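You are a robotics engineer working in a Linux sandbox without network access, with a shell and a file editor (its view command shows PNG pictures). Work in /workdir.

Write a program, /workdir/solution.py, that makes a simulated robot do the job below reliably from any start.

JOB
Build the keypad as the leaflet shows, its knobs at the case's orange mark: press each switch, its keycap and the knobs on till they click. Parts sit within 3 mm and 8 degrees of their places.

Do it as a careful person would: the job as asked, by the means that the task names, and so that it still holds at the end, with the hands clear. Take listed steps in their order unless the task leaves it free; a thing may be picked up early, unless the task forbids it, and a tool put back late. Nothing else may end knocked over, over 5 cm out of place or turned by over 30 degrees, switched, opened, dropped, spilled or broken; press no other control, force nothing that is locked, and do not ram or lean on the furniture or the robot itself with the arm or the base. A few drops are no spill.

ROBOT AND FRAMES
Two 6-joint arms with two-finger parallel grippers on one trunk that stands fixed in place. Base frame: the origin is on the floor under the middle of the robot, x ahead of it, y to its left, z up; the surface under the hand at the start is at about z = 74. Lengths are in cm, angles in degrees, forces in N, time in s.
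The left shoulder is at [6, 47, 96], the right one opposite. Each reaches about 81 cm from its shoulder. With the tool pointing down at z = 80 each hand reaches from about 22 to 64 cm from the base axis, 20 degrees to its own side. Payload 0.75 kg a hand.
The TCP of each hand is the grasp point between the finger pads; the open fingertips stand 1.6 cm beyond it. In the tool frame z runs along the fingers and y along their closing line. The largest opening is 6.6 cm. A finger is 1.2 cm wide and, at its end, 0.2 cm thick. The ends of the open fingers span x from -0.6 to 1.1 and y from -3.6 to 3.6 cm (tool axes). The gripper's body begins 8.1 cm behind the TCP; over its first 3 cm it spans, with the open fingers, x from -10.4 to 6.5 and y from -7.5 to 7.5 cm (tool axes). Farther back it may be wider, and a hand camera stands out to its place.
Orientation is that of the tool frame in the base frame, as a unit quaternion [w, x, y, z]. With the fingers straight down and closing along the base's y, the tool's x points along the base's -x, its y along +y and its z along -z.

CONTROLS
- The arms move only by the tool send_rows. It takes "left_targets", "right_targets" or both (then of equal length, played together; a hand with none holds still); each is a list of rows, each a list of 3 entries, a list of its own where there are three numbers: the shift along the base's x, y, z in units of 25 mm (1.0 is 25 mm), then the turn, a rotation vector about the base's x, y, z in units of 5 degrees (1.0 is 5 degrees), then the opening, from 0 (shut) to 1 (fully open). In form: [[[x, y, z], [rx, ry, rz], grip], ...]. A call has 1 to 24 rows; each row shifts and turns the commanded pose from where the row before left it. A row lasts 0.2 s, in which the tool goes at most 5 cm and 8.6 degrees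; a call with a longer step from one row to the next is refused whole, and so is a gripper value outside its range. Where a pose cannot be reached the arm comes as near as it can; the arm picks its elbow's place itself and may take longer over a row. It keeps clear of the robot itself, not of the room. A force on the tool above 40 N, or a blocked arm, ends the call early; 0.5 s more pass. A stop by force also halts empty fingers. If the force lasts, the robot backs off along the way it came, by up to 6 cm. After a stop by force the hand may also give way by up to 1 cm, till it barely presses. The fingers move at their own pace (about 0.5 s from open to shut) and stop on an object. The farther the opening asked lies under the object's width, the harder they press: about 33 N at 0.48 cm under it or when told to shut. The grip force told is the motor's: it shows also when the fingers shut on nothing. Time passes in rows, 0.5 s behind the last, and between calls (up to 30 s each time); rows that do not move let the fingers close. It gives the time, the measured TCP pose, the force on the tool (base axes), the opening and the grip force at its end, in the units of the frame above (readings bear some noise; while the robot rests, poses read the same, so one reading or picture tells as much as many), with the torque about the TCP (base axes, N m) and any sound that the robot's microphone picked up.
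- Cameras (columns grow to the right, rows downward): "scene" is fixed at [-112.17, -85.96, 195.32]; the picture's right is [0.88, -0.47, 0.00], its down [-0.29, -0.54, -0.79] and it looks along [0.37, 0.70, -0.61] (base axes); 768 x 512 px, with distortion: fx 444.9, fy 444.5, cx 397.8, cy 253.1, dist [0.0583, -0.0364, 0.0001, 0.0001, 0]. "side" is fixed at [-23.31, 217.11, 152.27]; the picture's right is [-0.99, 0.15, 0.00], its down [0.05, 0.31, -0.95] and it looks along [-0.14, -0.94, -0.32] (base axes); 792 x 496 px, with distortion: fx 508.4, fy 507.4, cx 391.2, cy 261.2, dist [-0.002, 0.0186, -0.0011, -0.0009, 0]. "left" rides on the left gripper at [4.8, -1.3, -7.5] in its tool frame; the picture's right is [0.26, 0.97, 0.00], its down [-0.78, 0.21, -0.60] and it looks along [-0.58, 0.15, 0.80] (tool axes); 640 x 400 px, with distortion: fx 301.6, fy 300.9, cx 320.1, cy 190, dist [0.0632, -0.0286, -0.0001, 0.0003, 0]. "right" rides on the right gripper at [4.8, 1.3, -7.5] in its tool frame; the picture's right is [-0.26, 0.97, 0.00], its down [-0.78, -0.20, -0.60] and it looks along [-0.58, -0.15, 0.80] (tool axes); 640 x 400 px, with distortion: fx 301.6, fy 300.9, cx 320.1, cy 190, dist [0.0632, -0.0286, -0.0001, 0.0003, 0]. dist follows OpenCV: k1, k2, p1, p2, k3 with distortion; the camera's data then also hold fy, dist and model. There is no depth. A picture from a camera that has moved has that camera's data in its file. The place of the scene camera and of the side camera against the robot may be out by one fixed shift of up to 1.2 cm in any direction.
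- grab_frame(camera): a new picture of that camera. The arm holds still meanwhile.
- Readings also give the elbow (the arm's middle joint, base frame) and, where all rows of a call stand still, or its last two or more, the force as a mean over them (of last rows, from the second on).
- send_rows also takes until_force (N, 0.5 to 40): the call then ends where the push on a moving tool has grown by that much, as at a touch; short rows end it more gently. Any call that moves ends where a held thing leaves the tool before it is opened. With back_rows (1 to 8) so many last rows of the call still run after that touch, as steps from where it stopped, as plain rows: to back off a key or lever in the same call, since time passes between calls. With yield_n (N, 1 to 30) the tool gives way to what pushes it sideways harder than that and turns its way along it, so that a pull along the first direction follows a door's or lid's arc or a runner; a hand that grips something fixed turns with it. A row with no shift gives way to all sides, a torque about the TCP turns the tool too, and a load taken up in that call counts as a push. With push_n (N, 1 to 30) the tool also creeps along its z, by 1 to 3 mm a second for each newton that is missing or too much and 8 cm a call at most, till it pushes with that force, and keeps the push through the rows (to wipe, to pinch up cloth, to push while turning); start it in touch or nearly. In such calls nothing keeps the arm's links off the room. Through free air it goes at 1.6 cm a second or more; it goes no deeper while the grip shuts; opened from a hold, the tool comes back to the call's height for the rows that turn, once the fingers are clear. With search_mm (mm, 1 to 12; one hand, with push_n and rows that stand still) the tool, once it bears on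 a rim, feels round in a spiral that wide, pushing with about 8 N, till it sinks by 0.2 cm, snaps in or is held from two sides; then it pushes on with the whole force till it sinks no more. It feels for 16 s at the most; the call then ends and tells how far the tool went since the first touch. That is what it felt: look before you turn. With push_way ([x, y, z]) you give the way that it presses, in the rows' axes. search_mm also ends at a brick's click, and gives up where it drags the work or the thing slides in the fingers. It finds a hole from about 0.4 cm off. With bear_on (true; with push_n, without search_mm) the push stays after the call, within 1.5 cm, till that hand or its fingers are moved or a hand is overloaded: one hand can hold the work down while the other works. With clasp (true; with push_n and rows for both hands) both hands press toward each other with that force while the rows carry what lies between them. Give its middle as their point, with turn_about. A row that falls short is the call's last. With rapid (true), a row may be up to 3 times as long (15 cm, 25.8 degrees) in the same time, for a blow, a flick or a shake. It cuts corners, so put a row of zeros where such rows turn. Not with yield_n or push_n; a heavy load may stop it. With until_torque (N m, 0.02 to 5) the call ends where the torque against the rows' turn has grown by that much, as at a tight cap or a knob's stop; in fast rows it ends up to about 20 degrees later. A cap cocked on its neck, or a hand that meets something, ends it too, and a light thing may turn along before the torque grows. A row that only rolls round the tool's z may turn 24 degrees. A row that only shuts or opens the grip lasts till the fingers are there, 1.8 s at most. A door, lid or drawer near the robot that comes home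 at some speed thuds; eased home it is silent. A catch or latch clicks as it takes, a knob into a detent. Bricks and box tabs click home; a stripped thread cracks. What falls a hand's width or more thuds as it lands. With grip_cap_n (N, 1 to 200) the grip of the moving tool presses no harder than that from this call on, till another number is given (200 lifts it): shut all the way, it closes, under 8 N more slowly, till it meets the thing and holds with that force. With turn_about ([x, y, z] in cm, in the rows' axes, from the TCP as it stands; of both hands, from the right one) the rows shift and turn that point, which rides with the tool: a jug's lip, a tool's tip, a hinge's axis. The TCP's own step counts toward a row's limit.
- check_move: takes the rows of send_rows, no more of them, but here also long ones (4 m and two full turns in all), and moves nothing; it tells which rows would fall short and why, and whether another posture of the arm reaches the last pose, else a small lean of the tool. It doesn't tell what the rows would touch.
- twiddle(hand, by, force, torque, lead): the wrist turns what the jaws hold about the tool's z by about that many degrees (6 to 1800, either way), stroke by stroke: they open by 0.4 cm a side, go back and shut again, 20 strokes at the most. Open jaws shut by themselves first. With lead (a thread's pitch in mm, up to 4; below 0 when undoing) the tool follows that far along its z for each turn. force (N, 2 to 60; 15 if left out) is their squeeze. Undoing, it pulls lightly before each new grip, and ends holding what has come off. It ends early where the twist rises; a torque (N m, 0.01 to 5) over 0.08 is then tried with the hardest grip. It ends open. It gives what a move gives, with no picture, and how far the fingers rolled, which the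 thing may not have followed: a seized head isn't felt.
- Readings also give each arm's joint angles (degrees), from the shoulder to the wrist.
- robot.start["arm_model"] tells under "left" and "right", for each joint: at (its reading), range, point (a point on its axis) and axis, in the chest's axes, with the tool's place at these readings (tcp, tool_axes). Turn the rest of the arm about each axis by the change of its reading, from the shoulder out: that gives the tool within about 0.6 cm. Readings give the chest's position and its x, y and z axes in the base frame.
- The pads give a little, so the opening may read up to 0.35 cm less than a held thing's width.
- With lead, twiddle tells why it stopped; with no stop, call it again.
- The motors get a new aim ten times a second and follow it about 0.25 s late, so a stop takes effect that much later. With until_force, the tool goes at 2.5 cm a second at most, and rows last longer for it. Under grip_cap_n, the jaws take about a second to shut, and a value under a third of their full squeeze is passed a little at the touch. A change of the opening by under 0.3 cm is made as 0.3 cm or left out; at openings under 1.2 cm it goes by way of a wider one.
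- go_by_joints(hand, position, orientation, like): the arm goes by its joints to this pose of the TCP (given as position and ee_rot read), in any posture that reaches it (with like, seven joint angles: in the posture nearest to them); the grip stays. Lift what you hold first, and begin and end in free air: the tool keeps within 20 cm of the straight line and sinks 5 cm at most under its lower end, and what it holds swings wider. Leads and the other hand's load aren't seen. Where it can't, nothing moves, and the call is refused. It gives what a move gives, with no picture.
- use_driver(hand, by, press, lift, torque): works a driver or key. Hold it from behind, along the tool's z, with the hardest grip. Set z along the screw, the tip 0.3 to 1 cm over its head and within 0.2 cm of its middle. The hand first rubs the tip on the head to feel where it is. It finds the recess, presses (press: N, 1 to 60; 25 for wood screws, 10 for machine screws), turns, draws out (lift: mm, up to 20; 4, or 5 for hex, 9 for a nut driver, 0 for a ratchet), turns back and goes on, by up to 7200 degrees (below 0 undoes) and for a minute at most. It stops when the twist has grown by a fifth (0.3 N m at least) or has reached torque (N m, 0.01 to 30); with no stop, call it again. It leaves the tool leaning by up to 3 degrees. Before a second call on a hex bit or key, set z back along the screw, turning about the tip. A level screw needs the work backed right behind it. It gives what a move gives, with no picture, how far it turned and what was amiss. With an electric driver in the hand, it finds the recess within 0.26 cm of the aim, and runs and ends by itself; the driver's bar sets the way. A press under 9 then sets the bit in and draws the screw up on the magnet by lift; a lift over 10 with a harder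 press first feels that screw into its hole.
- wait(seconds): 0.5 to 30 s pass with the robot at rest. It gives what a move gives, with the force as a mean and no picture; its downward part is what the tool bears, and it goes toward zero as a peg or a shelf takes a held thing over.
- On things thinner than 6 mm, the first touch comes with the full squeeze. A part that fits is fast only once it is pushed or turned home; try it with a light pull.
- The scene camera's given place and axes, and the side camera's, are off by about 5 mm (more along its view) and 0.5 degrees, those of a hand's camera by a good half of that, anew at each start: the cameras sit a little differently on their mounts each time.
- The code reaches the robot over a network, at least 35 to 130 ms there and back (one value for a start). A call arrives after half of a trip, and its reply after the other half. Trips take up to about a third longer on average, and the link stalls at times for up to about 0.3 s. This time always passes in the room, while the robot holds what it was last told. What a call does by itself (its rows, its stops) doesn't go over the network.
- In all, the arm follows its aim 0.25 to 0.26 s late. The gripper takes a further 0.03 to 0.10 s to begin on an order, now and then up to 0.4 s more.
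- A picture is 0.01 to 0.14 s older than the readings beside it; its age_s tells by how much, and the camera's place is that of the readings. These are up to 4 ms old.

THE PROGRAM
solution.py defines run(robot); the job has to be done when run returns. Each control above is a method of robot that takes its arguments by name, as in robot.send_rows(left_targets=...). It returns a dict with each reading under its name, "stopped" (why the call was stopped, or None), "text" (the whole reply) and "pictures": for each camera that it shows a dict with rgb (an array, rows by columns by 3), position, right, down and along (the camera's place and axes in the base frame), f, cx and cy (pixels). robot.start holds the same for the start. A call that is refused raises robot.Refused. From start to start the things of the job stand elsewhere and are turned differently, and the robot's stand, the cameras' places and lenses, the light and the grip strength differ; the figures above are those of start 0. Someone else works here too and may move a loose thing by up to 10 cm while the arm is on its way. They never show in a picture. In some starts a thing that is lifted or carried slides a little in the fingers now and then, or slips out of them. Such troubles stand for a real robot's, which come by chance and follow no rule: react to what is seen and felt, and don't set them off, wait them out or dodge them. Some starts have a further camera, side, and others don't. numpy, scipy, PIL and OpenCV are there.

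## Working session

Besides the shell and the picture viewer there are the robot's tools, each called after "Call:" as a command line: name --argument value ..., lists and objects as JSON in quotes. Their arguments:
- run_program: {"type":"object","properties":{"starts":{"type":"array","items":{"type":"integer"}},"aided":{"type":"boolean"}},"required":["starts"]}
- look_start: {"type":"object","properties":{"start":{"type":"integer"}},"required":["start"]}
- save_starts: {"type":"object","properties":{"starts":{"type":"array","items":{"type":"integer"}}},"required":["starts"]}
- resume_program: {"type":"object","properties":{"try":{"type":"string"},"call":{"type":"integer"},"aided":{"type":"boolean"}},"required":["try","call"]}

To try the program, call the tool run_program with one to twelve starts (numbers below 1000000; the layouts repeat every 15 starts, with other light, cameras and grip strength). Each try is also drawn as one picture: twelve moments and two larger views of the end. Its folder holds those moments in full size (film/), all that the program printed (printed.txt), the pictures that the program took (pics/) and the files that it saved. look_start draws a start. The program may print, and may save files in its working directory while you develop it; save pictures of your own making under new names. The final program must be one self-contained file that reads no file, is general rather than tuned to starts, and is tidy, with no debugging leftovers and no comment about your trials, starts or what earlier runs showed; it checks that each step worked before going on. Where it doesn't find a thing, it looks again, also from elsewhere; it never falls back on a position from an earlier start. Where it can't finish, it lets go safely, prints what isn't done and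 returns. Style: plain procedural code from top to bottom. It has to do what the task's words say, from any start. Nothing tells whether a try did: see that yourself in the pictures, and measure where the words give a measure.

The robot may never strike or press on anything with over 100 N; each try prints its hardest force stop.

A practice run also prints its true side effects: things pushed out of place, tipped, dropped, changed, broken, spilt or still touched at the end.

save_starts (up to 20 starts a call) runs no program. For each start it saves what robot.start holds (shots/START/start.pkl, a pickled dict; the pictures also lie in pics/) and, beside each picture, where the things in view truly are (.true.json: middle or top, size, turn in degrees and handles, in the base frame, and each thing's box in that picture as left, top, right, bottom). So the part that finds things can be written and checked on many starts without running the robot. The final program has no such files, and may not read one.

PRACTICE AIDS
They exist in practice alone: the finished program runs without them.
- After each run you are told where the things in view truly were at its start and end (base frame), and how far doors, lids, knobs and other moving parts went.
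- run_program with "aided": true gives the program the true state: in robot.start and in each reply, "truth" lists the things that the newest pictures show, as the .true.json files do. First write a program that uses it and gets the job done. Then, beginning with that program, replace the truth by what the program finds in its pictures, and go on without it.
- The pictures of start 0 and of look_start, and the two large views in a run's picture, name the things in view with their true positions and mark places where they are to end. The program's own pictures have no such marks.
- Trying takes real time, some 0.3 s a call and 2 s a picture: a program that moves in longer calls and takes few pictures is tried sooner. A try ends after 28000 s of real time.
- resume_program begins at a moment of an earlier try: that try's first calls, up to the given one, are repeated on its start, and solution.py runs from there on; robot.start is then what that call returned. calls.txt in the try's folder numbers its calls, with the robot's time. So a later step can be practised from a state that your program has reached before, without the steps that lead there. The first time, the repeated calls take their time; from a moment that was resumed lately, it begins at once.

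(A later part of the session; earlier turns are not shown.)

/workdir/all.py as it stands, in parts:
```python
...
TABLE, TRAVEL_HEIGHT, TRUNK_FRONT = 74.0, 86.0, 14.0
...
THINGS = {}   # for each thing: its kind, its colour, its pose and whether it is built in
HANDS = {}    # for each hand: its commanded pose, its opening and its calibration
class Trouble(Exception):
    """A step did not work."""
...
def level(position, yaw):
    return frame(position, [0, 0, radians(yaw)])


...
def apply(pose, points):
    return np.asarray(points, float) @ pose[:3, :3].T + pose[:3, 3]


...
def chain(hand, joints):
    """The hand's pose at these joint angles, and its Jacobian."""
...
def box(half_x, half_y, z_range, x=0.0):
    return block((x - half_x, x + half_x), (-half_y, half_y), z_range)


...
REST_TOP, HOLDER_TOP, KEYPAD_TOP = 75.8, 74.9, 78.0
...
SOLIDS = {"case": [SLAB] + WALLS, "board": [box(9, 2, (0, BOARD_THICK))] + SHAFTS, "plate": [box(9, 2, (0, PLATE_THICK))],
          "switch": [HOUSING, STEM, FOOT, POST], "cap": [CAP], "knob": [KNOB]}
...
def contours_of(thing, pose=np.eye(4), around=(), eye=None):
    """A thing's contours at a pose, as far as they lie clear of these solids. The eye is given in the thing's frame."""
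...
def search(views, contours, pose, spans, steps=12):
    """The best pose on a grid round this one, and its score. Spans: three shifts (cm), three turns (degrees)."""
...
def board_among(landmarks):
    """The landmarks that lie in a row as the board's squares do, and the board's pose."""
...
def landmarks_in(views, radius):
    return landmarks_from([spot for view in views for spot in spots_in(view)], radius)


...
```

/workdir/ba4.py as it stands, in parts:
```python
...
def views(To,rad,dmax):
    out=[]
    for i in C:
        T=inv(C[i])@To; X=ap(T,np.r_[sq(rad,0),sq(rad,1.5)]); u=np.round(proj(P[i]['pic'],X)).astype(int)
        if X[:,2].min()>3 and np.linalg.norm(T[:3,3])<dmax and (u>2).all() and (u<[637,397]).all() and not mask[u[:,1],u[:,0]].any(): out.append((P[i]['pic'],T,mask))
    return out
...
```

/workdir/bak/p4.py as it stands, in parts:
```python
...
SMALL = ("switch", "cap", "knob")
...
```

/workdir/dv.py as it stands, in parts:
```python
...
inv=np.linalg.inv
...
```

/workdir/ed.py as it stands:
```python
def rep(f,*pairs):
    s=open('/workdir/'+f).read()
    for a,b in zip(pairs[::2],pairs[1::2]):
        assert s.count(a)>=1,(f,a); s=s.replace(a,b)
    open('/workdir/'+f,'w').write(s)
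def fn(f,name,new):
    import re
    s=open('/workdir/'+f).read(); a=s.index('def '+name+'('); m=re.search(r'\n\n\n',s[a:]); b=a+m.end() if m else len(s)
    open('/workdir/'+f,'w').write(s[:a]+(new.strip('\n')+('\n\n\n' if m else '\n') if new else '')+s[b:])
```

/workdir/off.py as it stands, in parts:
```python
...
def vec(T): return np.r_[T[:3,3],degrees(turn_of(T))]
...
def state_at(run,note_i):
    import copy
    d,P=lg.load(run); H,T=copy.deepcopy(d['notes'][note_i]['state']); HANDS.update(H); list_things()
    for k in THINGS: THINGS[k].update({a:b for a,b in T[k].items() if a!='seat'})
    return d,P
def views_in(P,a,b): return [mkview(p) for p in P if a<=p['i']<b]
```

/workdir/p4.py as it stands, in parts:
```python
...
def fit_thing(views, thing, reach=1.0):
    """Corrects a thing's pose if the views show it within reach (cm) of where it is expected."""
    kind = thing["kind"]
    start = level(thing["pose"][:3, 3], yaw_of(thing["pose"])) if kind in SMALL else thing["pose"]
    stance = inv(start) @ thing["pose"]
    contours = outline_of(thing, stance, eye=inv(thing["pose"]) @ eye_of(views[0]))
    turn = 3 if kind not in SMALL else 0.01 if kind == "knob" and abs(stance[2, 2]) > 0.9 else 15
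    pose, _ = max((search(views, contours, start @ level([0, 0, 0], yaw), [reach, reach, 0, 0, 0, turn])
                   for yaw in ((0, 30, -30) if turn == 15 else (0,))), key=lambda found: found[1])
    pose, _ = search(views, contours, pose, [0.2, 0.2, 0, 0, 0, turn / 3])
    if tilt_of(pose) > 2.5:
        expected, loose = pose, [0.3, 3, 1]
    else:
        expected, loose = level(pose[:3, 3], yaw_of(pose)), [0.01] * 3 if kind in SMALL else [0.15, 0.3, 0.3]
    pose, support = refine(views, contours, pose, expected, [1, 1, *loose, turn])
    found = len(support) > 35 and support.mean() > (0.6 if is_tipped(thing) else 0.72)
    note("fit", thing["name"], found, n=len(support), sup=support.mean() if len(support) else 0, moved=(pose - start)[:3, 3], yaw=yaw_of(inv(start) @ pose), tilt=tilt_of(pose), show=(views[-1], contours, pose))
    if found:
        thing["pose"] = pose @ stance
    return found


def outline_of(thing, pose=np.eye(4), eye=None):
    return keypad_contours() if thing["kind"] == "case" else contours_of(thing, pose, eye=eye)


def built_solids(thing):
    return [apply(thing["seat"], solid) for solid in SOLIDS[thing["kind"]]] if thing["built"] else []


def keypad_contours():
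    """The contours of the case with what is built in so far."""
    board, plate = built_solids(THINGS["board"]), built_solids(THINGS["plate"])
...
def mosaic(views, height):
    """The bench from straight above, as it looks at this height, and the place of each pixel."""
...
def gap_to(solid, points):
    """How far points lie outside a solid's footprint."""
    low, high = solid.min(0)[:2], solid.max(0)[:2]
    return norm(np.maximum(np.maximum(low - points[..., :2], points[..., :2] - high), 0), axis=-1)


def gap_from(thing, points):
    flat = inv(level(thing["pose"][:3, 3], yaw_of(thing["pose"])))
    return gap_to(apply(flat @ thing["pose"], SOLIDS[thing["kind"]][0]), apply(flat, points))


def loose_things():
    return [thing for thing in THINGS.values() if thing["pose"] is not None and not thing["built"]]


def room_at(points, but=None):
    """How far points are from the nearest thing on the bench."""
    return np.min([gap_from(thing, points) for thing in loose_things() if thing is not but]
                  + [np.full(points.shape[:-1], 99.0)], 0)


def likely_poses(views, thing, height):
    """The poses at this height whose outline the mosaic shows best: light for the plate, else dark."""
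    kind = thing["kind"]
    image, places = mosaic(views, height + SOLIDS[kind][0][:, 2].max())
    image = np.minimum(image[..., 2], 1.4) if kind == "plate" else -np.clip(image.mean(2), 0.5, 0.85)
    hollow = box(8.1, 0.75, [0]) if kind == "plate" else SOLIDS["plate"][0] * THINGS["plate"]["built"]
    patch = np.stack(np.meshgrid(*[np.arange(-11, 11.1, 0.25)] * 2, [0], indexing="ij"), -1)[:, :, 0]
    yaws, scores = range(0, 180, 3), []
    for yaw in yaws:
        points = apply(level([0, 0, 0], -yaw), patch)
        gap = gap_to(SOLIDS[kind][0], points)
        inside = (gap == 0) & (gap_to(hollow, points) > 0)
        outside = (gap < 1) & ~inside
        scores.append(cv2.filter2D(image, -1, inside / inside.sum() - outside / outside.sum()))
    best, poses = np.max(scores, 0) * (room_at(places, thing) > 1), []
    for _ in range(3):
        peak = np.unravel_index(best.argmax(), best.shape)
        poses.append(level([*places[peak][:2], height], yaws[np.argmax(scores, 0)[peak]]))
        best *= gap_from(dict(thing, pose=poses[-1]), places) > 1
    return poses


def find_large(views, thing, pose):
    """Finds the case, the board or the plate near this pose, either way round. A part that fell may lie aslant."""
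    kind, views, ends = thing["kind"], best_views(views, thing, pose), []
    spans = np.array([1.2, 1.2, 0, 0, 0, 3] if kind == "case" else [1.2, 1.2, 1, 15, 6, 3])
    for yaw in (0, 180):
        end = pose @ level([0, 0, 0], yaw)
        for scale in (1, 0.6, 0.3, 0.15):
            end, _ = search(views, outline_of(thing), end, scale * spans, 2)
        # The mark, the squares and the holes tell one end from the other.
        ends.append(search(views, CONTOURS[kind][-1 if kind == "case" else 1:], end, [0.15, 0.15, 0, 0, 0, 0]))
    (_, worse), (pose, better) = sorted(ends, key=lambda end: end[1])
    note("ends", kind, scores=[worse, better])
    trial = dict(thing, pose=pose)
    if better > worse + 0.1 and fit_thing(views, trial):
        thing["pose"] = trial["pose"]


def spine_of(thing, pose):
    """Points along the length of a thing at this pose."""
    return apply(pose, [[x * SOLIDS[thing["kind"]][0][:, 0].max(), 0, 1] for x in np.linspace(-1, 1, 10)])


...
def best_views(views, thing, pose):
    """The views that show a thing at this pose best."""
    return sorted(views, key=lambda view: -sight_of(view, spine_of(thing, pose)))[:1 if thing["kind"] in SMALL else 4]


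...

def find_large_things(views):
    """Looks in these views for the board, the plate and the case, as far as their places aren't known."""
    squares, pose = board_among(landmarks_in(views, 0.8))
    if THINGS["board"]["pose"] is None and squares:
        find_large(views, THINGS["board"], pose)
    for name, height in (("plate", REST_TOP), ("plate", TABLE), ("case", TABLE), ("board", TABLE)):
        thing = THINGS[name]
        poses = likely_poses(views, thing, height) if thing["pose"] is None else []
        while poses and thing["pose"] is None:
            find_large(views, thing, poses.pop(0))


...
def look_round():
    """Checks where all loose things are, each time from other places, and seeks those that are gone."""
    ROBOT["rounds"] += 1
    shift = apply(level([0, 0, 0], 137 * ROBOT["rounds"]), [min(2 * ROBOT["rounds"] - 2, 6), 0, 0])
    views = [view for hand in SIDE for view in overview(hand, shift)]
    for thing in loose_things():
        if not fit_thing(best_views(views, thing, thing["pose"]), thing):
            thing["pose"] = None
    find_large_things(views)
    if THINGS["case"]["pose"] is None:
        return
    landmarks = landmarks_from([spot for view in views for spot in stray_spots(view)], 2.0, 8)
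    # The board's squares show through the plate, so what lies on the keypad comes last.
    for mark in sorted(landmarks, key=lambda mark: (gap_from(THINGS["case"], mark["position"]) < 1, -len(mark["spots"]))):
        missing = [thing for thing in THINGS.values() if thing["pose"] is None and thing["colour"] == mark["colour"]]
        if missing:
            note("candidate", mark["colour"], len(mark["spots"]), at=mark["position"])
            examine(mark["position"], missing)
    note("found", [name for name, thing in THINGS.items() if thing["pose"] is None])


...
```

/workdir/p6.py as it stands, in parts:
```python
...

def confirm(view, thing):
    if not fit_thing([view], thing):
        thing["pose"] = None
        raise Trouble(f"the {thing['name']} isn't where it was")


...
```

View /workdir/v/a.png

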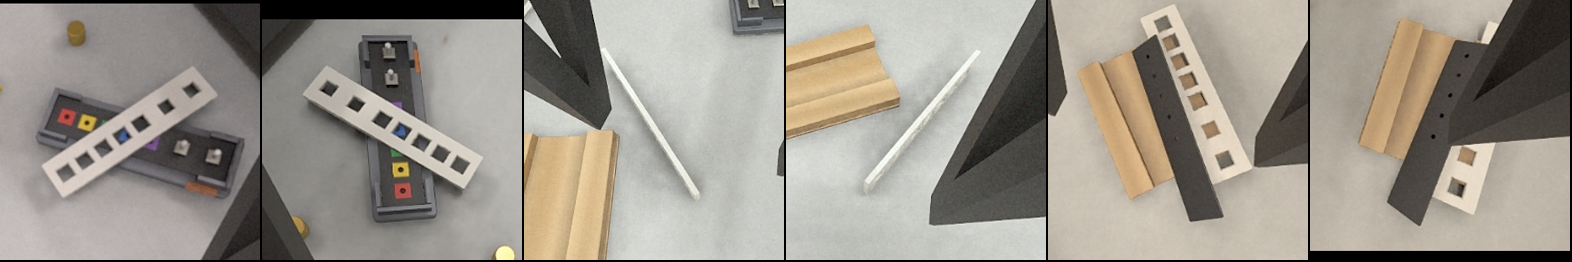

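```bash
cd /workdir && python - <<'E'
from ed import *
fn('p4.py','outline_of','''
def outline_of(thing, pose=np.eye(4), eye=None):
    """A thing's contours. Those of the case may be hidden by a part that fell on it."""
    if thing["kind"] != "case":
        return contours_of(thing, pose, eye=eye)
    fallen = [apply(inv(thing["pose"]) @ other["pose"], SOLIDS[other["kind"]][0]) for other in loose_things()
              if other["kind"] != "case" and gap_from(thing, spine_of(other, other["pose"])).min() < 1
              and all(state["held"] is not other for state in HANDS.values())]
    return [(tone, solid, others + fallen) for tone, solid, others in keypad_contours()]
''')
fn('p4.py','likely_poses','''
def likely_poses(views, thing, height):
    """The poses at this height whose outline the mosaic shows best: light for the plate, else dark."""
    kind = thing["kind"]
    image, places = mosaic(views, height + SOLIDS[kind][0][:, 2].max())
    image = np.minimum(image[..., 2], 1.4) if kind == "plate" else -np.clip(image.mean(2), 0.5, 0.85)
    hollow = box(8.1, 0.75, [0]) if kind == "plate" else SOLIDS["plate"][0] * THINGS["plate"]["built"]
    patch = np.stack(np.meshgrid(*[np.arange(-11, 11.1, 0.25)] * 2, [0], indexing="ij"), -1)[:, :, 0]
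    yaws, scores = range(0, 180, 3), []
    for yaw in yaws:
        points = apply(level([0, 0, 0], -yaw), patch)
        gap = gap_to(SOLIDS[kind][0], points)
        inside = (gap == 0) & (gap_to(hollow, points) > 0)
        outside = (gap < 1) & ~inside
        scores.append(cv2.filter2D(image, -1, inside / inside.sum() - outside / outside.sum()))
    best = np.max(scores, 0) * (kind == "plate" or room_at(places, THINGS["plate"]) > 1)
    for _ in range(3):
        peak = np.unravel_index(best.argmax(), best.shape)
        pose = level([*places[peak][:2], height], yaws[np.argmax(scores, 0)[peak]])
        best *= gap_from(dict(thing, pose=pose), places) > 1
        yield pose
''')
rep('p4.py','''    if better > worse + 0.1 and fit_thing(views, trial):
        thing["pose"] = trial["pose"]
''','''    if better > worse + 0.1 and fit_thing(views, trial):
        thing["pose"] = trial["pose"]
    return thing["pose"] is not None
''','search(views, outline_of(thing), end','search(views, outline_of(dict(thing, pose=end)), end',
'''    for thing in loose_things():
        if not fit_thing(best_views(views, thing, thing["pose"]), thing):
            thing["pose"] = None
''','''    for thing in loose_things():
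        if thing["kind"] in SMALL:
            still_there(views, thing)
''')
fn('p4.py','find_large_things','''
def still_there(views, thing):
    """Whether the views show a thing where it was last; if not, its place is unknown from now on."""
    if thing["pose"] is not None and not fit_thing(best_views(views, thing, thing["pose"]), thing):
        thing["pose"] = None
    return thing["pose"] is not None


def find_large_things(views):
    """Finds the board, the plate and the case in these views."""
    for name, heights in (("board", [TABLE]), ("plate", [REST_TOP, TABLE]), ("case", [TABLE])):
        thing = THINGS[name]
        if thing["built"] or still_there(views, thing):
            continue
        by_squares = [board_among(landmarks_in(views, 0.8))[1]] if name == "board" else []
        for pose in itertools.chain(by_squares, *[likely_poses(views, thing, height) for height in heights]):
            if pose is not None and find_large(views, thing, pose):
                break
''')
fn('p6.py','confirm','''
def confirm(view, thing):
    if not still_there([view], thing):
        raise Trouble(f"the {thing['name']} isn't where it was")
''')
E
cat > t46.py <<'E'
import off
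from off import *
def n(*a,**k): print(a,{x:np.round(y,2) for x,y in k.items() if x in('sup','n','scores')})
off.note=n
for r,i in [a.split(':') for a in sys.argv[1:]]:
    d,P=state_at(r+'/',int(i)); c=d['notes'][int(i)]['n']
    for h in HANDS:
        if HANDS[h]['held']: THINGS[HANDS[h]['held']['name']]['pose']=None
        HANDS[h].update(held=None,load=[])
    V=views_in(P,c,c+50)[:14]; find_large_things(V); print([(k,vec(t['pose'])) for k,t in list(THINGS.items())[:3] if t['pose'] is not None])
E
python t46.py 042_start47:80;  python nt.py 042_start46/ 'TROU|slide|plan '; python nt.py 042_start57/ 'TROU|fit board'; python nt.py 042_start50/ 'TROU|slide|fit case' | head -8; sh mk
```

```text
('ends', 'plate') {'scores': array([0.47, 0.99])}
('fit', 'plate', np.True_) {'n': np.int64(1896), 'sup': np.float64(0.98)}
('fit', 'case', np.True_) {'n': np.int64(1027), 'sup': np.float64(0.97)}
[('case', array([ 31.4 ,   0.25,  74.04,   0.08,   0.07, 128.52])), ('board', array([ 33.8 ,   2.31,  75.42,  12.18,   7.96, 178.73])), ('plate', array([  31.82,   -0.53,   75.67,   -0.34,   -0.07, -178.04]))]
#24 c86 slide 375.58 right [-22.21 -9.31 96.00] [] 
#30 c108 slide 0.45 right [0.80 4.17 24.00] [] 
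#31 c108 plan board 0.60 left 
#39 c134 TROUBLE dropped board 
#57 c180 plan board 0.81 left 
#69 c223 plan plate 4.46 left 
#76 c248 TROUBLE dropped plate 
#93 c295 plan plate inf left 
#94 c295 TROUBLE the plate is out of reach 
#95 c298 slide 58.39 right [-0.63 4.10 84.00] [] 
#101 c319 slide 0.55 right [0.01 0.24 96.00] [] 
#102 c319 plan plate 0.99 left 
#18 c85 fit board True n=1332 sup=0.95 moved=[-0.04 -0.00 -0.01] yaw=-0.28 tilt=0.21
#33 c120 fit board True n=343 sup=1.00 moved=[0.01 0.01 0.03] yaw=0.02 tilt=0.10
#39 c133 TROUBLE dropped board 
#55 c179 fit board True n=1500 sup=0.94 moved=[-0.01 -0.01 0.07] yaw=0.33 tilt=11.13
#59 c191 fit board False n=342 sup=0.07 moved=[-0.00 0.05 0.00] yaw=-1.97 tilt=11.15
#60 c191 TROUBLE the board isn't where it was 
#76 c240 fit board True n=1513 sup=0.95 moved=[0.02 0.01 0.06] yaw=-0.31 tilt=0.29
#80 c252 fit board True n=344 sup=0.99 moved=[0.01 0.04 -0.10] yaw=0.09 tilt=0.18
#98 c315 TROUBLE dropped plate 
#22 c88 fit case True n=979 sup=0.96 moved=[-0.01 0.05 0.02] yaw=0.02 tilt=0.07
#24 c88 slide 388.20 left [-17.17 -2.68 36.00] [] 
#25 c95 fit case False n=225 sup=0.20 moved=[-0.15 -0.53 0.02] yaw=-2.08 tilt=0.01
#26 c95 TROUBLE the case isn't where it was 
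#42 c145 fit case True n=963 sup=0.93 moved=[-0.02 0.03 0.13] yaw=-0.12 tilt=0.47
#44 c145 slide 387.37 left [-22.97 -7.36 36.00] [] 
#45 c151 fit case True n=220 sup=0.92 moved=[0.25 -0.00 -0.03] yaw=0.12 tilt=0.06
#49 c168 fit case True n=241 sup=0.96 moved=[0.24 0.06 0.07] yaw=0.11 tilt=0.06
```

Call:
run_program --starts '[60,61,62,63,65,66,67,68,69,71,72,73]' --aided true

```text
start 60: the program did not end by itself; ended at 265 s after 164 calls; force stops 0; side effects: none; picture: runs/043_start60/film.png
truly, at the start (base frame, cm): keypad case middle [50.3, 6.7, 75.1], turned -123.0 degrees; keypad board middle [42.5, 31.4, 76.7], turned -112.0 degrees; switch plate middle [50.0, 28.4, 76.0], turned -112.0 degrees; red key switch middle [60.4, -20.0, 75.6], turned -95.0 degrees; yellow key switch middle [61.3, -9.3, 75.6], turned -95.0 degrees; green key switch middle [60.1, -23.6, 75.6], turned -95.0 degrees; blue key switch middle [61.0, -12.9, 75.6], turned -95.0 degrees; purple key switch middle [60.7, -16.4, 75.6], turned -95.0 degrees; red keycap middle [47.4, -10.3, 74.5], turned 129.0 degrees; yellow keycap middle [51.5, -11.9, 74.5], turned 167.0 degrees; green keycap middle [53.9, -6.9, 74.5], turned -24.0 degrees; blue keycap middle [54.3, -23.0, 74.5], turned 54.0 degrees; purple keycap middle [45.8, -17.0, 74.5], turned -3.0 degrees; brass knob middle [34.6, -15.3, 74.8], turned -86.0 degrees; brass knob middle [36.2, -21.8, 74.8], turned -85.0 degrees; switch holder middle [60.7, -16.4, 74.4], turned -95.0 degrees
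truly, at the end (base frame, cm): keypad case middle [33.2, -0.1, 75.1], turned -63.0 degrees; keypad board middle [42.5, 31.4, 76.7], turned -112.0 degrees; switch plate middle [50.0, 28.4, 76.0], turned -112.0 degrees; yellow keycap middle [51.5, -11.9, 74.5], turned 167.0 degrees; green keycap middle [53.9, -6.9, 74.5], turned -24.0 degrees; brass knob middle [34.6, -15.3, 74.8], turned -86.0 degrees; switch holder middle [60.7, -16.4, 74.4], turned -95.0 degrees; plate rest middle [46.2, 29.9, 74.9], turned -112.0 degrees; gold thumb nut middle [46.0, 70.0, 74.6], turned -90.0 degrees; lithium cell middle [53.8, 67.3, 77.6], turned -90.0 degrees; lithium cell middle [59.2, 67.3, 77.6], turned -90.0 degrees; lithium cell middle [53.8, 72.5, 77.6], turned -90.0 degrees; cell block middle [56.5, 72.5, 74.8], turned -90.0 degrees; lithium cell middle [59.2, 72.5, 77.6], turned -90.0 degrees; leaflet middle [78.5, 6.0, 87.3], turned -92.0 degrees; lithium cell middle [53.8, 77.7, 77.6], turned -90.0 degrees

start 61: the program ran to its end; ended at 463 s after 267 calls; force stops 0; side effects: none; picture: runs/043_start61/film.png
truly, at the start (base frame, cm): keypad case middle [55.5, 2.9, 75.1], turned -140.0 degrees; keypad board middle [56.4, 24.7, 76.7], turned -84.0 degrees; switch plate middle [64.3, 25.5, 76.0], turned -84.0 degrees; red key switch middle [57.1, -30.3, 75.6], turned -102.0 degrees; yellow key switch middle [59.3, -19.7, 75.6], turned -102.0 degrees; green key switch middle [56.4, -33.8, 75.6], turned -102.0 degrees; blue key switch middle [58.6, -23.2, 75.6], turned -102.0 degrees; purple key switch middle [57.9, -26.8, 75.6], turned -102.0 degrees; red keycap middle [57.8, -12.5, 74.5], turned 160.0 degrees; yellow keycap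 middle [45.5, -19.6, 74.5], turned -68.0 degrees; green keycap middle [52.5, -10.1, 74.5], turned -111.0 degrees; blue keycap middle [36.3, -33.1, 74.5], turned 96.0 degrees; purple keycap middle [42.7, -25.4, 74.5], turned -96.0 degrees; brass knob middle [30.7, -15.4, 74.8], turned -44.0 degrees; brass knob middle [47.1, -26.3, 74.8], turned 28.0 degrees; switch holder middle [57.9, -26.8, 74.4], turned -102.0 degrees
truly, at the end (base frame, cm): keypad case middle [47.8, 2.3, 75.1], turned -133.0 degrees; keypad board middle [56.4, 24.7, 76.7], turned -84.0 degrees; switch plate middle [64.3, 25.5, 76.0], turned -84.0 degrees; red key switch middle [57.1, -30.3, 75.6], turned -102.0 degrees; yellow key switch middle [59.3, -19.7, 75.6], turned -102.0 degrees; green key switch middle [56.4, -33.8, 75.6], turned -102.0 degrees; blue key switch middle [58.6, -23.2, 75.6], turned -102.0 degrees; purple key switch middle [57.9, -26.8, 75.6], turned -102.0 degrees; red keycap middle [57.8, -12.5, 74.5], turned 160.0 degrees; yellow keycap middle [45.5, -19.6, 74.5], turned -68.0 degrees; green keycap middle [52.5, -10.1, 74.5], turned -111.0 degrees; blue keycap middle [36.3, -33.1, 74.5], turned 96.0 degrees; purple keycap middle [42.7, -25.4, 74.5], turned -96.0 degrees; brass knob middle [30.7, -15.4, 74.8], turned -44.0 degrees; brass knob middle [47.1, -26.3, 74.8], turned 28.0 degrees; plate rest middle [60.4, 25.1, 74.9], turned -84.0 degrees
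 moved', 'row 1 steps farther than a row can; nothing moved', 'row 1 steps farther than a row can; nothing moved', 'row 1 steps farther than a row can; nothing moved', 'row 1 steps farther than a row can; nothing moved', 'row 1 steps farther than a row can; nothing moved', 'row 1 steps farther than a row can; nothing moved', 'row 1 steps farther than a row can; nothing moved', 'row 1 steps farther than a row can; nothing moved', 'row 1 steps farther than a row can; nothing moved', 'row 1 steps farther than a row can; nothing moved', 'row 1 steps farther than a row can; nothing moved', 'row 1 steps farther than a row can; nothing moved', 'row 1 steps farther than a row can; nothing moved', 'row 1 steps farther than a row can; nothing moved', 'row 1 steps farther than a row can; nothing moved', 'row 1 steps farther than a row can; nothing moved', 'row 1 steps farther than a row can; nothing moved', 'row 1 steps farther than a row can; nothing moved', 'row 1 steps farther than a row can; nothing moved', 'row 1 steps farther than a row can; nothing moved', 'row 1 steps farther than a row can; nothing moved', 'row 1 steps farther than a row can; nothing moved', 'row 1 steps farther than a row can; nothing moved', 'row 1 steps farther than a row can; nothing moved', 'row 1 steps farther than a row can; nothing moved', 'row 1 steps farther than a row can; nothing moved', 'row 1 steps farther than a row can; nothing moved', 'row 1 steps farther than a row can; nothing moved', 'row 1 steps farther than a row can; nothing moved', 'row 1 steps farther than a row can; nothing moved', 'row 1 steps farther than a row can; nothing moved', 'row 1 steps farther than a row can; nothing moved', 'row 1 steps farther than a row can; nothing moved', 'row 1 steps farther than a row can; nothing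 moved', 'row 1 steps farther than a row can; nothing moved', 'row 1 steps farther than a row can; nothing moved', 'row 1 steps farther than a row can; nothing moved', 'row 1 steps farther than a row can; nothing moved', 'row 1 steps farther than a row can; nothing moved', 'row 1 steps farther than a row can; nothing moved', 'row 1 steps farther than a row can; nothing moved', 'row 1 steps farther than a row can; nothing moved', 'row 1 steps farther than a row can; nothing moved', 'row 1 steps farther than a row can; nothing moved', 'row 1 steps farther than a row can; nothing moved', 'row 1 steps farther than a row can; nothing moved', 'row 1 steps farther than a row can; nothing moved']

start 62: the program ran to its end; ended at 1707 s after 963 calls; force stops 0; side effects: none; picture: runs/043_start62/film.png
truly, at the start (base frame, cm): keypad case middle [45.5, 9.4, 75.1], turned 164.0 degrees; keypad board middle [39.2, 29.9, 76.7], turned -117.0 degrees; switch plate middle [46.3, 26.3, 76.0], turned -117.0 degrees; red key switch middle [62.4, -20.8, 75.6], turned -83.0 degrees; yellow key switch middle [61.2, -10.1, 75.6], turned -83.0 degrees; green key switch middle [62.8, -24.4, 75.6], turned -83.0 degrees; blue key switch middle [61.6, -13.7, 75.6], turned -83.0 degrees; purple key switch middle [62.0, -17.3, 75.6], turned -83.0 degrees; red keycap middle [46.4, -10.8, 74.5], turned 117.0 degrees; yellow keycap middle [40.6, -14.3, 74.5], turned 93.0 degrees; green keycap middle [55.0, -1.7, 74.5], turned 137.0 degrees; blue keycap middle [53.4, -34.9, 74.5], turned 6.0 degrees; purple keycap middle [52.7, -18.2, 74.5], turned -65.0 degrees; brass knob middle [47.4, -5.9, 74.8], turned -122.0 degrees; brass knob middle [29.5, -14.1,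 74.8], turned 138.0 degrees; plate rest middle [42.8, 28.1, 74.9], turned -117.0 degrees
truly, at the end (base frame, cm): keypad case middle [31.0, -0.1, 75.1], turned 126.0 degrees; keypad board middle [31.0, -0.1, 76.4], turned 126.0 degrees; switch plate middle [31.0, -0.1, 75.9], turned 126.0 degrees; red key switch middle [35.4, -6.0, 76.4], turned -143.0 degrees; yellow key switch middle [34.1, -4.3, 76.4], turned 36.0 degrees; blue key switch middle [31.5, -0.7, 76.4], turned 37.0 degrees; purple key switch middle [30.2, 1.1, 76.4], turned 37.0 degrees; red keycap middle [35.4, -6.0, 77.5], turned 126.0 degrees; yellow keycap middle [34.1, -4.3, 77.5], turned 36.0 degrees; green keycap middle [32.8, -2.5, 77.5], turned -54.0 degrees; blue keycap middle [31.5, -0.7, 77.5], turned 37.0 degrees; purple keycap middle [30.2, 1.1, 77.5], turned -54.0 degrees; brass knob middle [26.6, 5.9, 77.2], turned -19.0 degrees; brass knob middle [28.4, 3.5, 77.2], turned 40.0 degrees; plate rest middle [42.8, 28.1, 74.9], turned -117.0 degrees; gold thumb nut middle [46.0, 70.0, 74.6], turned -90.0 degrees
The keypad is built.
["the case isn't where it was"]

start 63: the program ran to its end; ended at 1554 s after 884 calls; force stops 0; side effects: none; picture: runs/043_start63/film.png
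truly, at the start (base frame, cm): keypad case middle [50.0, 12.3, 75.1], turned -28.0 degrees; keypad board middle [36.4, 30.2, 76.7], turned -56.0 degrees; switch plate middle [43.0, 34.8, 76.0], turned -56.0 degrees; red key switch middle [60.2, -20.8, 75.6], turned -93.0 degrees; green key switch middle [60.0, -24.4, 75.6], turned -93.0 degrees; blue key switch middle [60.5, -13.6, 75.6], turned -93.0 degrees; purple key switch middle [60.4, -17.2, 75.6], turned -93.0 degrees; red keycap middle [47.4, -9.7, 74.5], turned 98.0 degrees; yellow keycap middle [44.8, -21.3, 74.5], turned 103.0 degrees; green keycap middle [58.2, 0.3, 74.5], turned 110.0 degrees; blue keycap middle [47.1, -16.8, 74.5], turned -82.0 degrees; purple keycap middle [39.8, -19.3, 74.5], turned -73.0 degrees; brass knob middle [47.2, -4.1, 74.8], turned -9.0 degrees; brass knob middle [38.9, -4.3, 74.8], turned -19.0 degrees; plate rest middle [39.7, 32.5, 74.9], turned -56.0 degrees; switch holder middle [60.4, -17.2, 74.4], turned -93.0 degrees
truly, at the end (base frame, cm): keypad case middle [30.5, -3.4, 75.1], turned 68.0 degrees; keypad board middle [30.5, -3.4, 76.4], turned 68.0 degrees; switch plate middle [30.5, -3.4, 75.9], turned 68.0 degrees; blue key switch middle [30.2, -4.2, 76.4], turned 159.0 degrees; purple key switch middle [31.0, -2.1, 76.4], turned 157.0 degrees; red keycap middle [27.7, -10.3, 77.5], turned -22.0 degrees; yellow keycap middle [28.5, -8.2, 77.5], turned 158.0 degrees; green keycap middle [29.4, -6.2, 77.5], turned -22.0 degrees; brass knob middle [33.3, 3.4, 77.2], turned 12.0 degrees; brass knob middle [32.2, 0.7, 77.2], turned 153.0 degrees; plate rest middle [39.7, 32.5, 74.9], turned -56.0 degrees; gold thumb nut middle [46.0, 70.0, 74.6], turned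 -90.0 degrees; lithium cell middle [53.8, 67.3, 77.6], turned -90.0 degrees; lithium cell middle [59.2, 67.3, 77.6], turned -90.0 degrees; lithium cell middle [53.8, 72.5, 77.6], turned -90.0 degrees; cell block middle [56.5, 72.5, 74.8], turned -90.0 degrees
The keypad is built.
["the yellow switch doesn't go in"]

start 65: the program ran to its end; ended at 1532 s after 868 calls; force stops 0; side effects: none; picture: runs/043_start65/film.png
truly, at the start (base frame, cm): keypad case middle [52.5, 3.6, 75.1], turned -15.0 degrees; keypad board middle [50.5, 28.1, 76.7], turned -72.0 degrees; switch plate middle [58.1, 30.5, 76.0], turned -72.0 degrees; red key switch middle [60.0, -24.8, 75.6], turned -102.0 degrees; yellow key switch middle [62.2, -14.3, 75.6], turned -102.0 degrees; green key switch middle [59.2, -28.4, 75.6], turned -102.0 degrees; blue key switch middle [61.4, -17.8, 75.6], turned -102.0 degrees; purple key switch middle [60.7, -21.3, 75.6], turned -102.0 degrees; red keycap middle [44.2, -6.0, 74.5], turned 3.0 degrees; yellow keycap middle [43.1, -21.8, 74.5], turned -59.0 degrees; green keycap middle [61.0, -5.8, 74.5], turned -68.0 degrees; blue keycap middle [49.4, -29.5, 74.5], turned -40.0 degrees; purple keycap middle [51.9, -21.4, 74.5], turned 123.0 degrees; brass knob middle [53.7, -15.4, 74.8], turned -92.0 degrees; brass knob middle [39.8, -15.7, 74.8], turned 132.0 degrees; switch holder middle [60.7, -21.3, 74.4], turned -102.0 degrees
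truly, at the end (base frame, cm): keypad case middle [32.2, -1.0, 75.1], turned 26.0 degrees; keypad board middle [32.3, -1.0, 76.4], turned 26.0 degrees; switch plate middle [32.3, -1.0, 75.9], turned 26.0 degrees; red keycap middle [25.6, -4.2, 77.5], turned -154.0 degrees; yellow keycap middle [27.6, -3.3, 77.5], turned -64.0 degrees; green keycap middle [29.6, -2.3, 77.5], turned -154.0 degrees; blue keycap middle [31.6, -1.3, 77.5], turned 116.0 degrees; purple keycap middle [33.5, -0.4, 77.5], turned -154.0 degrees; brass knob middle [36.2, 0.9, 77.2], turned -113.0 degrees; brass knob middle [38.9, 2.3, 77.2], turned -127.0 degrees; gold thumb nut middle [46.0, 65.0, 74.6], turned -90.0 degrees; lithium cell middle [53.8, 62.3, 77.6], turned -90.0 degrees; plate rest middle [54.3, 29.3, 74.9], turned -72.0 degrees; lithium cell middle [53.8, 67.5, 77.6], turned -90.0 degrees; lithium cell middle [59.2, 62.3, 77.6], turned -90.0 degrees; cell block middle [56.5, 67.5, 74.8], turned -90.0 degrees
The keypad is built.
["the case isn't where it was"]

start 66: the program ran to its end; ended at 3316 s after 1804 calls; force stops 0; side effects: none; picture: runs/043_start66/film.png
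truly, at the start (base frame, cm): keypad case middle [46.5, 6.2, 75.1], turned -163.0 degrees; keypad board middle [56.0, 30.6, 76.7], turned -78.0 degrees; switch plate middle [63.8, 32.3, 76.0], turned -78.0 degrees; red key switch middle [64.5, -17.9, 75.6], turned -81.0 degrees; yellow key switch middle [62.9, -7.2, 75.6], turned -81.0 degrees; green key switch middle [65.1, -21.5, 75.6], turned -81.0 degrees; blue key switch middle [63.4, -10.8, 75.6], turned -81.0 degrees; purple key switch middle [64.0, -14.4, 75.6], turned -81.0 degrees; red keycap middle [37.6, -2.6, 74.5], turned -147.0 degrees; yellow keycap middle [58.4, -22.3, 74.5], turned -105.0 degrees; green keycap middle [42.8, -5.6, 74.5], turned 73.0 degrees; blue keycap middle [47.4, -34.5, 74.5], turned -75.0 degrees; purple keycap middle [46.9, -11.0, 74.5], turned 8.0 degrees; brass knob middle [29.9, -2.7, 74.8], turned -69.0 degrees; brass knob middle [55.9, -6.7, 74.8], turned -114.0 degrees; plate rest middle [59.9, 31.4, 74.9], turned -78.0 degrees
truly, at the end (base frame, cm): keypad case middle [28.7, 11.9, 75.1], turned 102.0 degrees; keypad board middle [28.7, 11.9, 76.4], turned 102.0 degrees; switch plate middle [28.7, 11.8, 75.9], turned 102.0 degrees; red key switch middle [30.3, 4.6, 76.4], turned 12.0 degrees; yellow key switch middle [29.8, 6.8, 76.4], turned 12.0 degrees; green key switch middle [29.3, 8.9, 76.4], turned 12.0 degrees; blue key switch middle [28.9, 11.1, 76.4], turned 12.0 degrees; purple key switch middle [28.4, 13.2, 76.4], turned 12.0 degrees; red keycap middle [30.3, 4.6, 77.5], turned -78.0 degrees; yellow keycap middle [29.8, 6.8, 77.5], turned 12.0 degrees; green keycap middle [29.3, 8.9, 77.5], turned -168.0 degrees; blue keycap middle [28.9, 11.1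, 77.5], turned 103.0 degrees; purple keycap middle [28.4, 13.2, 77.5], turned 12.0 degrees; brass knob middle [29.9, -2.7, 74.8], turned -69.0 degrees; brass knob middle [55.9, -6.7, 74.8], turned -114.0 degrees; gold thumb nut middle [46.0, 70.0, 74.6], turned -90.0 degrees
Not built in: inner knob, outer knob
['the fingers missed the green cap', "the green cap isn't where it was", "the inner knob isn't where it was"]

start 67: the program ran to its end; ended at 1114 s after 728 calls; force stops 0; side effects: none; picture: runs/043_start67/film.png
truly, at the start (base frame, cm): keypad case middle [51.0, 18.0, 75.1], turned 89.0 degrees; keypad board middle [46.5, 42.3, 76.7], turned -97.0 degrees; switch plate middle [54.4, 41.4, 76.0], turned -97.0 degrees; red key switch middle [58.1, -2.1, 75.6], turned -96.0 degrees; yellow key switch middle [59.2, 8.6, 75.6], turned -96.0 degrees; green key switch middle [57.7, -5.7, 75.6], turned -96.0 degrees; blue key switch middle [58.9, 5.0, 75.6], turned -96.0 degrees; purple key switch middle [58.5, 1.4, 75.6], turned -96.0 degrees; red keycap middle [45.1, -2.9, 74.5], turned -95.0 degrees; yellow keycap middle [36.6, -9.8, 74.5], turned -40.0 degrees; green keycap middle [40.6, 4.8, 74.5], turned 72.0 degrees; blue keycap middle [53.4, -15.4, 74.5], turned 144.0 degrees; purple keycap middle [40.9, -6.4, 74.5], turned -128.0 degrees; brass knob middle [31.3, -3.7, 74.8], turned -163.0 degrees; brass knob middle [43.6, -10.5, 74.8], turned 12.0 degrees; switch holder middle [58.5, 1.4, 74.4], turned -96.0 degrees
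truly, at the end (base frame, cm): keypad case middle [32.7, 4.7, 75.1], turned -175.0 degrees; keypad board middle [32.7, 4.6, 76.4], turned -175.0 degrees; switch plate middle [32.7, 4.6, 75.9], turned -175.0 degrees; red key switch middle [40.1, 5.3, 76.4], turned -85.0 degrees; yellow key switch middle [37.9, 5.1, 76.4], turned -85.0 degrees; green key switch middle [35.7, 4.9, 76.4], turned -85.0 degrees; blue key switch middle [33.5, 4.3, 76.8], turned 94.0 degrees; purple key switch middle [58.3, 1.6, 75.6], turned -95.0 degrees; red keycap middle [45.1, -2.9, 74.5], turned -95.0 degrees; yellow keycap middle [36.6, -9.8, 74.5], turned -40.0 degrees; green keycap middle [32.8, 24.1, 74.5], turned -120.0 degrees; blue keycap middle [53.4, -15.4, 74.5], turned 144.0 degrees; purple keycap middle [40.9, -6.4, 74.5], turned -128.0 degrees; brass knob middle [31.3, -3.7, 74.8], turned -163.0 degrees; brass knob middle [43.6, -10.5, 74.8], turned 12.0 degrees; switch holder middle [58.3, 1.6, 74.4], turned -95.0 degrees
 moved', 'row 1 steps farther than a row can; nothing moved', 'row 1 steps farther than a row can; nothing moved', 'row 1 steps farther than a row can; nothing moved', 'row 1 steps farther than a row can; nothing moved', 'row 1 steps farther than a row can; nothing moved', 'row 1 steps farther than a row can; nothing moved', 'row 1 steps farther than a row can; nothing moved', 'row 1 steps farther than a row can; nothing moved', 'row 1 steps farther than a row can; nothing moved', 'row 1 steps farther than a row can; nothing moved', 'row 1 steps farther than a row can; nothing moved', 'row 1 steps farther than a row can; nothing moved', 'row 1 steps farther than a row can; nothing moved', 'row 1 steps farther than a row can; nothing moved', 'row 1 steps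 farther than a row can; nothing moved', 'row 1 steps farther than a row can; nothing moved', 'row 1 steps farther than a row can; nothing moved', 'row 1 steps farther than a row can; nothing moved', 'row 1 steps farther than a row can; nothing moved', 'row 1 steps farther than a row can; nothing moved', 'row 1 steps farther than a row can; nothing moved', 'row 1 steps farther than a row can; nothing moved', 'row 1 steps farther than a row can; nothing moved', 'row 1 steps farther than a row can; nothing moved', 'row 1 steps farther than a row can; nothing moved', 'row 1 steps farther than a row can; nothing moved', 'row 1 steps farther than a row can; nothing moved', 'row 1 steps farther than a row can; nothing moved', 'row 1 steps farther than a row can; nothing moved', 'row 1 steps farther than a row can; nothing moved', 'row 1 steps farther than a row can; nothing moved', 'row 1 steps farther than a row can; nothing moved', 'row 1 steps farther than a row can; nothing moved', 'row 1 steps farther than a row can; nothing moved', 'row 1 steps farther than a row can; nothing moved', 'row 1 steps farther than a row can; nothing moved', 'row 1 steps farther than a row can; nothing moved', 'row 1 steps farther than a row can; nothing moved', 'row 1 steps farther than a row can; nothing moved', 'row 1 steps farther than a row can; nothing moved', 'row 1 steps farther than a row can; nothing moved', 'row 1 steps farther than a row can; nothing moved', 'row 1 steps farther than a row can; nothing moved', 'row 1 steps farther than a row can; nothing moved', 'row 1 steps farther than a row can; nothing moved', 'row 1 steps farther than a row can; nothing moved', 'row 1 steps farther than a row can; nothing moved']

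start 68: the program ran to its end; ended at 2115 s after 1155 calls; force stops 0; side effects: none; picture: runs/043_start68/film.png
truly, at the start (base frame, cm): keypad case middle [51.7, 8.7, 75.1], turned -57.0 degrees; keypad board middle [43.8, 34.1, 76.7], turned -65.0 degrees; switch plate middle [51.0, 37.5, 76.0], turned -65.0 degrees; red key switch middle [60.0, -16.3, 75.6], turned -81.0 degrees; yellow key switch middle [58.4, -5.6, 75.6], turned -81.0 degrees; green key switch middle [60.6, -19.9, 75.6], turned -81.0 degrees; blue key switch middle [58.9, -9.2, 75.6], turned -81.0 degrees; purple key switch middle [59.5, -12.8, 75.6], turned -81.0 degrees; red keycap middle [33.4, 1.8, 74.5], turned 9.0 degrees; yellow keycap middle [35.8, -15.0, 74.5], turned -97.0 degrees; green keycap middle [49.7, -5.5, 74.5], turned -121.0 degrees; blue keycap middle [62.0, -26.8, 74.5], turned -165.0 degrees; purple keycap middle [51.5, -22.7, 74.5], turned -97.0 degrees; brass knob middle [40.7, -8.8, 74.8], turned -166.0 degrees; brass knob middle [28.5, -16.9, 74.8], turned 129.0 degrees; switch holder middle [59.5, -12.8, 74.4], turned -81.0 degrees
truly, at the end (base frame, cm): keypad case middle [31.8, 2.7, 75.1], turned -80.0 degrees; keypad board middle [31.8, 2.7, 76.4], turned -80.0 degrees; switch plate middle [31.8, 2.7, 75.9], turned -80.0 degrees; red key switch middle [30.5, 10.0, 76.4], turned 10.0 degrees; yellow key switch middle [30.9, 7.8, 76.4], turned 10.0 degrees; green key switch middle [31.3, 5.7, 76.4], turned 10.0 degrees; blue key switch middle [31.7, 3.5, 76.4], turned 10.0 degrees; purple key switch middle [32.0, 1.3, 76.4], turned -170.0 degrees; red keycap middle [30.5, 10.0, 77.5], turned 10.0 degrees; yellow keycap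 middle [30.9, 7.8, 77.5], turned -170.0 degrees; green keycap middle [31.3, 5.7, 77.5], turned -80.0 degrees; blue keycap middle [31.7, 3.5, 77.5], turned -80.0 degrees; purple keycap middle [32.0, 1.3, 77.5], turned 10.0 degrees; brass knob middle [32.5, -1.6, 77.2], turned -139.0 degrees; brass knob middle [33.1, -4.6, 77.2], turned -11.0 degrees; plate rest middle [47.4, 35.8, 74.9], turned -65.0 degrees
The keypad is built.
['the right hand was stopped', 'the right hand was stopped']

start 69: the program ran to its end; ended at 1389 s after 775 calls; force stops 0; side effects: none; picture: runs/043_start69/film.png
truly, at the start (base frame, cm): keypad case middle [52.0, 4.7, 75.1], turned -131.0 degrees; keypad board middle [41.8, 28.7, 76.7], turned -93.0 degrees; switch plate middle [49.8, 28.3, 76.0], turned -93.0 degrees; red key switch middle [59.5, -25.1, 75.6], turned -90.0 degrees; yellow key switch middle [59.5, -14.3, 75.6], turned -90.0 degrees; green key switch middle [59.5, -28.7, 75.6], turned -90.0 degrees; blue key switch middle [59.5, -17.9, 75.6], turned -90.0 degrees; purple key switch middle [59.5, -21.5, 75.6], turned -90.0 degrees; red keycap middle [37.6, -12.3, 74.5], turned 46.0 degrees; yellow keycap middle [49.2, -22.4, 74.5], turned 158.0 degrees; green keycap middle [53.2, -12.6, 74.5], turned -9.0 degrees; blue keycap middle [43.8, -32.1, 74.5], turned -107.0 degrees; purple keycap middle [46.7, -7.9, 74.5], turned -127.0 degrees; brass knob middle [35.5, -2.7, 74.8], turned -130.0 degrees; brass knob middle [42.5, -12.3, 74.8], turned -166.0 degrees; plate rest middle [45.8, 28.5, 74.9], turned -93.0 degrees
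truly, at the end (base frame, cm): keypad case middle [32.9, -1.8, 75.1], turned -179.0 degrees; keypad board middle [32.9, -1.8, 76.4], turned -180.0 degrees; switch plate middle [32.9, -1.8, 75.9], turned -180.0 degrees; red key switch middle [40.3, -1.7, 76.4], turned -90.0 degrees; yellow key switch middle [38.1, -1.7, 76.4], turned -90.0 degrees; green key switch middle [35.9, -1.7, 76.4], turned -90.0 degrees; blue key switch middle [33.7, -1.7, 76.4], turned -90.0 degrees; purple key switch middle [31.5, -1.8, 76.4], turned -90.0 degrees; red keycap middle [40.3, -1.7, 77.5], turned 90.0 degrees; yellow keycap middle [38.1, -1.7, 77.5], turned -179.0 degrees; green keycap middle [35.9, -1.7, 77.5], turned -90.0 degrees; blue keycap middle [33.7, -1.7, 77.5], turned 90.0 degrees; purple keycap middle [31.5, -1.8, 77.5], turned -180.0 degrees; brass knob middle [25.5, -1.8, 77.2], turned -16.0 degrees; brass knob middle [28.5, -1.8, 77.2], turned -45.0 degrees; plate rest middle [45.8, 28.5, 74.9], turned -93.0 degrees
The keypad is built.
[]

start 71: the program ran to its end; ended at 1405 s after 773 calls; force stops 0; side effects: none; picture: runs/043_start71/film.png
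truly, at the start (base frame, cm): keypad case middle [52.7, 14.5, 75.1], turned 165.0 degrees; keypad board middle [40.2, 35.2, 76.7], turned -96.0 degrees; switch plate middle [48.2, 34.3, 76.0], turned -96.0 degrees; red key switch middle [60.2, -22.4, 75.6], turned -86.0 degrees; yellow key switch middle [59.6, -11.6, 75.6], turned -86.0 degrees; green key switch middle [60.5, -26.0, 75.6], turned -86.0 degrees; blue key switch middle [59.8, -15.2, 75.6], turned -86.0 degrees; purple key switch middle [60.0, -18.8, 75.6], turned -86.0 degrees; red keycap middle [37.5, -6.9, 74.5], turned -173.0 degrees; yellow keycap middle [46.9, -19.7, 74.5], turned 107.0 degrees; green keycap middle [55.1, 5.8, 74.5], turned 128.0 degrees; blue keycap middle [61.9, -31.8, 74.5], turned 113.0 degrees; purple keycap middle [51.9, -5.2, 74.5], turned 107.0 degrees; brass knob middle [40.2, 1.7, 74.8], turned -9.0 degrees; brass knob middle [41.2, -14.3, 74.8], turned -11.0 degrees; switch holder middle [60.0, -18.8, 74.4], turned -86.0 degrees
truly, at the end (base frame, cm): keypad case middle [30.1, 5.9, 75.1], turned -100.0 degrees; keypad board middle [30.2, 5.9, 76.4], turned -100.0 degrees; switch plate middle [30.1, 5.9, 75.9], turned -100.0 degrees; red key switch middle [31.4, 13.2, 76.4], turned -9.0 degrees; yellow key switch middle [31.0, 11.0, 76.4], turned -11.0 degrees; green key switch middle [30.7, 8.9, 76.4], turned -10.0 degrees; blue key switch middle [30.3, 6.7, 76.4], turned -11.0 degrees; purple key switch middle [29.9, 4.5, 76.4], turned -10.0 degrees; red keycap middle [31.4, 13.2, 77.5], turned -10.0 degrees; yellow keycap middle [31.0, 11.0, 77.5], turned 80.0 degrees; green keycap middle [30.7, 8.9, 77.5], turned -100.0 degrees; blue keycap middle [30.3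, 6.7, 77.5], turned 170.0 degrees; purple keycap middle [29.9, 4.5, 77.5], turned 170.0 degrees; brass knob middle [29.4, 1.6, 77.2], turned -79.0 degrees; brass knob middle [28.9, -1.4, 77.2], turned 24.0 degrees; plate rest middle [44.2, 34.7, 74.9], turned -96.0 degrees
The keypad is built.
[]

start 72: the program did not end by itself; ended at 203 s after 126 calls; force stops 0; side effects: none; picture: runs/043_start72/film.png
truly, at the start (base frame, cm): keypad case middle [43.1, -1.0, 75.1], turned -7.0 degrees; keypad board middle [51.2, 21.1, 76.7], turned -100.0 degrees; switch plate middle [59.0, 19.8, 76.0], turned -100.0 degrees; red key switch middle [62.5, -24.2, 75.6], turned -97.0 degrees; yellow key switch middle [63.9, -13.5, 75.6], turned -97.0 degrees; green key switch middle [62.1, -27.8, 75.6], turned -97.0 degrees; blue key switch middle [63.4, -17.1, 75.6], turned -97.0 degrees; purple key switch middle [63.0, -20.6, 75.6], turned -97.0 degrees; red keycap middle [44.8, -25.1, 74.5], turned 114.0 degrees; yellow keycap middle [55.5, -21.1, 74.5], turned 42.0 degrees; green keycap middle [57.1, -8.1, 74.5], turned -134.0 degrees; blue keycap middle [56.3, -28.2, 74.5], turned 95.0 degrees; purple keycap middle [54.6, -14.2, 74.5], turned 3.0 degrees; brass knob middle [46.5, -18.8, 74.8], turned -127.0 degrees; brass knob middle [39.3, -22.6, 74.8], turned 84.0 degrees; plate rest middle [55.1, 20.4, 74.9], turned -100.0 degrees
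truly, at the end (base frame, cm): keypad case middle [33.1, -4.1, 75.1], turned -31.0 degrees; keypad board middle [51.2, 21.1, 76.7], turned -100.0 degrees; switch plate middle [59.0, 19.8, 76.0], turned -100.0 degrees; red key switch middle [62.5, -24.2, 75.6], turned -97.0 degrees; yellow key switch middle [63.9, -13.5, 75.6], turned -97.0 degrees; green key switch middle [62.1, -27.8, 75.6], turned -97.0 degrees; blue key switch middle [63.4, -17.1, 75.6], turned -97.0 degrees; purple key switch middle [63.0, -20.6, 75.6], turned -97.0 degrees; red keycap middle [44.8, -25.1, 74.5], turned 114.0 degrees; yellow keycap middle [55.5, -21.1, 74.5], turned 42.0 degrees; green keycap middle [57.1, -8.1, 74.5], turned -134.0 degrees; blue keycap middle [56.3, -28.2, 74.5], turned 95.0 degrees; purple keycap middle [54.6, -14.2, 74.5], turned 3.0 degrees; brass knob middle [46.5, -18.8, 74.8], turned -127.0 degrees; brass knob middle [39.3, -22.6, 74.8], turned 84.0 degrees; lithium cell middle [53.8, 57.3, 77.6], turned -90.0 degrees

start 73: the program ran to its end; ended at 1657 s after 891 calls; force stops 0; side effects: none; picture: runs/043_start73/film.png
truly, at the start (base frame, cm): keypad case middle [48.1, 13.2, 75.1], turned -157.0 degrees; keypad board middle [52.1, 35.1, 76.7], turned -83.0 degrees; switch plate middle [60.1, 36.0, 76.0], turned -83.0 degrees; red key switch middle [63.7, -23.3, 75.6], turned -80.0 degrees; yellow key switch middle [61.8, -12.7, 75.6], turned -80.0 degrees; green key switch middle [64.4, -26.9, 75.6], turned -80.0 degrees; blue key switch middle [62.4, -16.2, 75.6], turned -80.0 degrees; purple key switch middle [63.1, -19.8, 75.6], turned -80.0 degrees; red keycap middle [46.5, -14.9, 74.5], turned -161.0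 degrees; yellow keycap middle [51.8, -22.6, 74.5], turned 94.0 degrees; green keycap middle [57.1, 1.1, 74.5], turned 81.0 degrees; blue keycap middle [37.4, -26.7, 74.5], turned 109.0 degrees; purple keycap middle [56.5, -21.1, 74.5], turned -105.0 degrees; brass knob middle [40.1, -3.2, 74.8], turned 64.0 degrees; brass knob middle [36.1, -16.6, 74.8], turned 66.0 degrees; switch holder middle [63.1, -19.8, 74.4], turned -80.0 degrees
truly, at the end (base frame, cm): keypad case middle [31.4, 0.3, 75.1], turned -99.0 degrees; keypad board middle [31.4, 0.3, 76.4], turned -99.0 degrees; switch plate middle [31.4, 0.3, 75.9], turned -99.0 degrees; yellow key switch middle [32.2, 5.5, 76.4], turned -9.0 degrees; green key switch middle [31.8, 3.3, 76.4], turned -9.0 degrees; blue key switch middle [31.5, 1.1, 76.4], turned -9.0 degrees; purple key switch middle [31.2, -1.1, 76.4], turned -9.0 degrees; red keycap middle [32.5, 7.6, 77.5], turned 171.0 degrees; yellow keycap middle [32.2, 5.5, 77.5], turned 81.0 degrees; green keycap middle [31.8, 3.3, 77.5], turned -99.0 degrees; brass knob middle [30.2, -7.0, 77.2], turned 70.0 degrees; plate rest middle [56.1, 35.5, 74.9], turned -83.0 degrees; gold thumb nut middle [46.0, 70.0, 74.6], turned -90.0 degrees; lithium cell middle [53.8, 67.3, 77.6], turned -90.0 degrees; lithium cell middle [59.2, 67.3, 77.6], turned -90.0 degrees; lithium cell middle [53.8, 72.5, 77.6], turned -90.0 degrees
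The keypad is built.
[]
```

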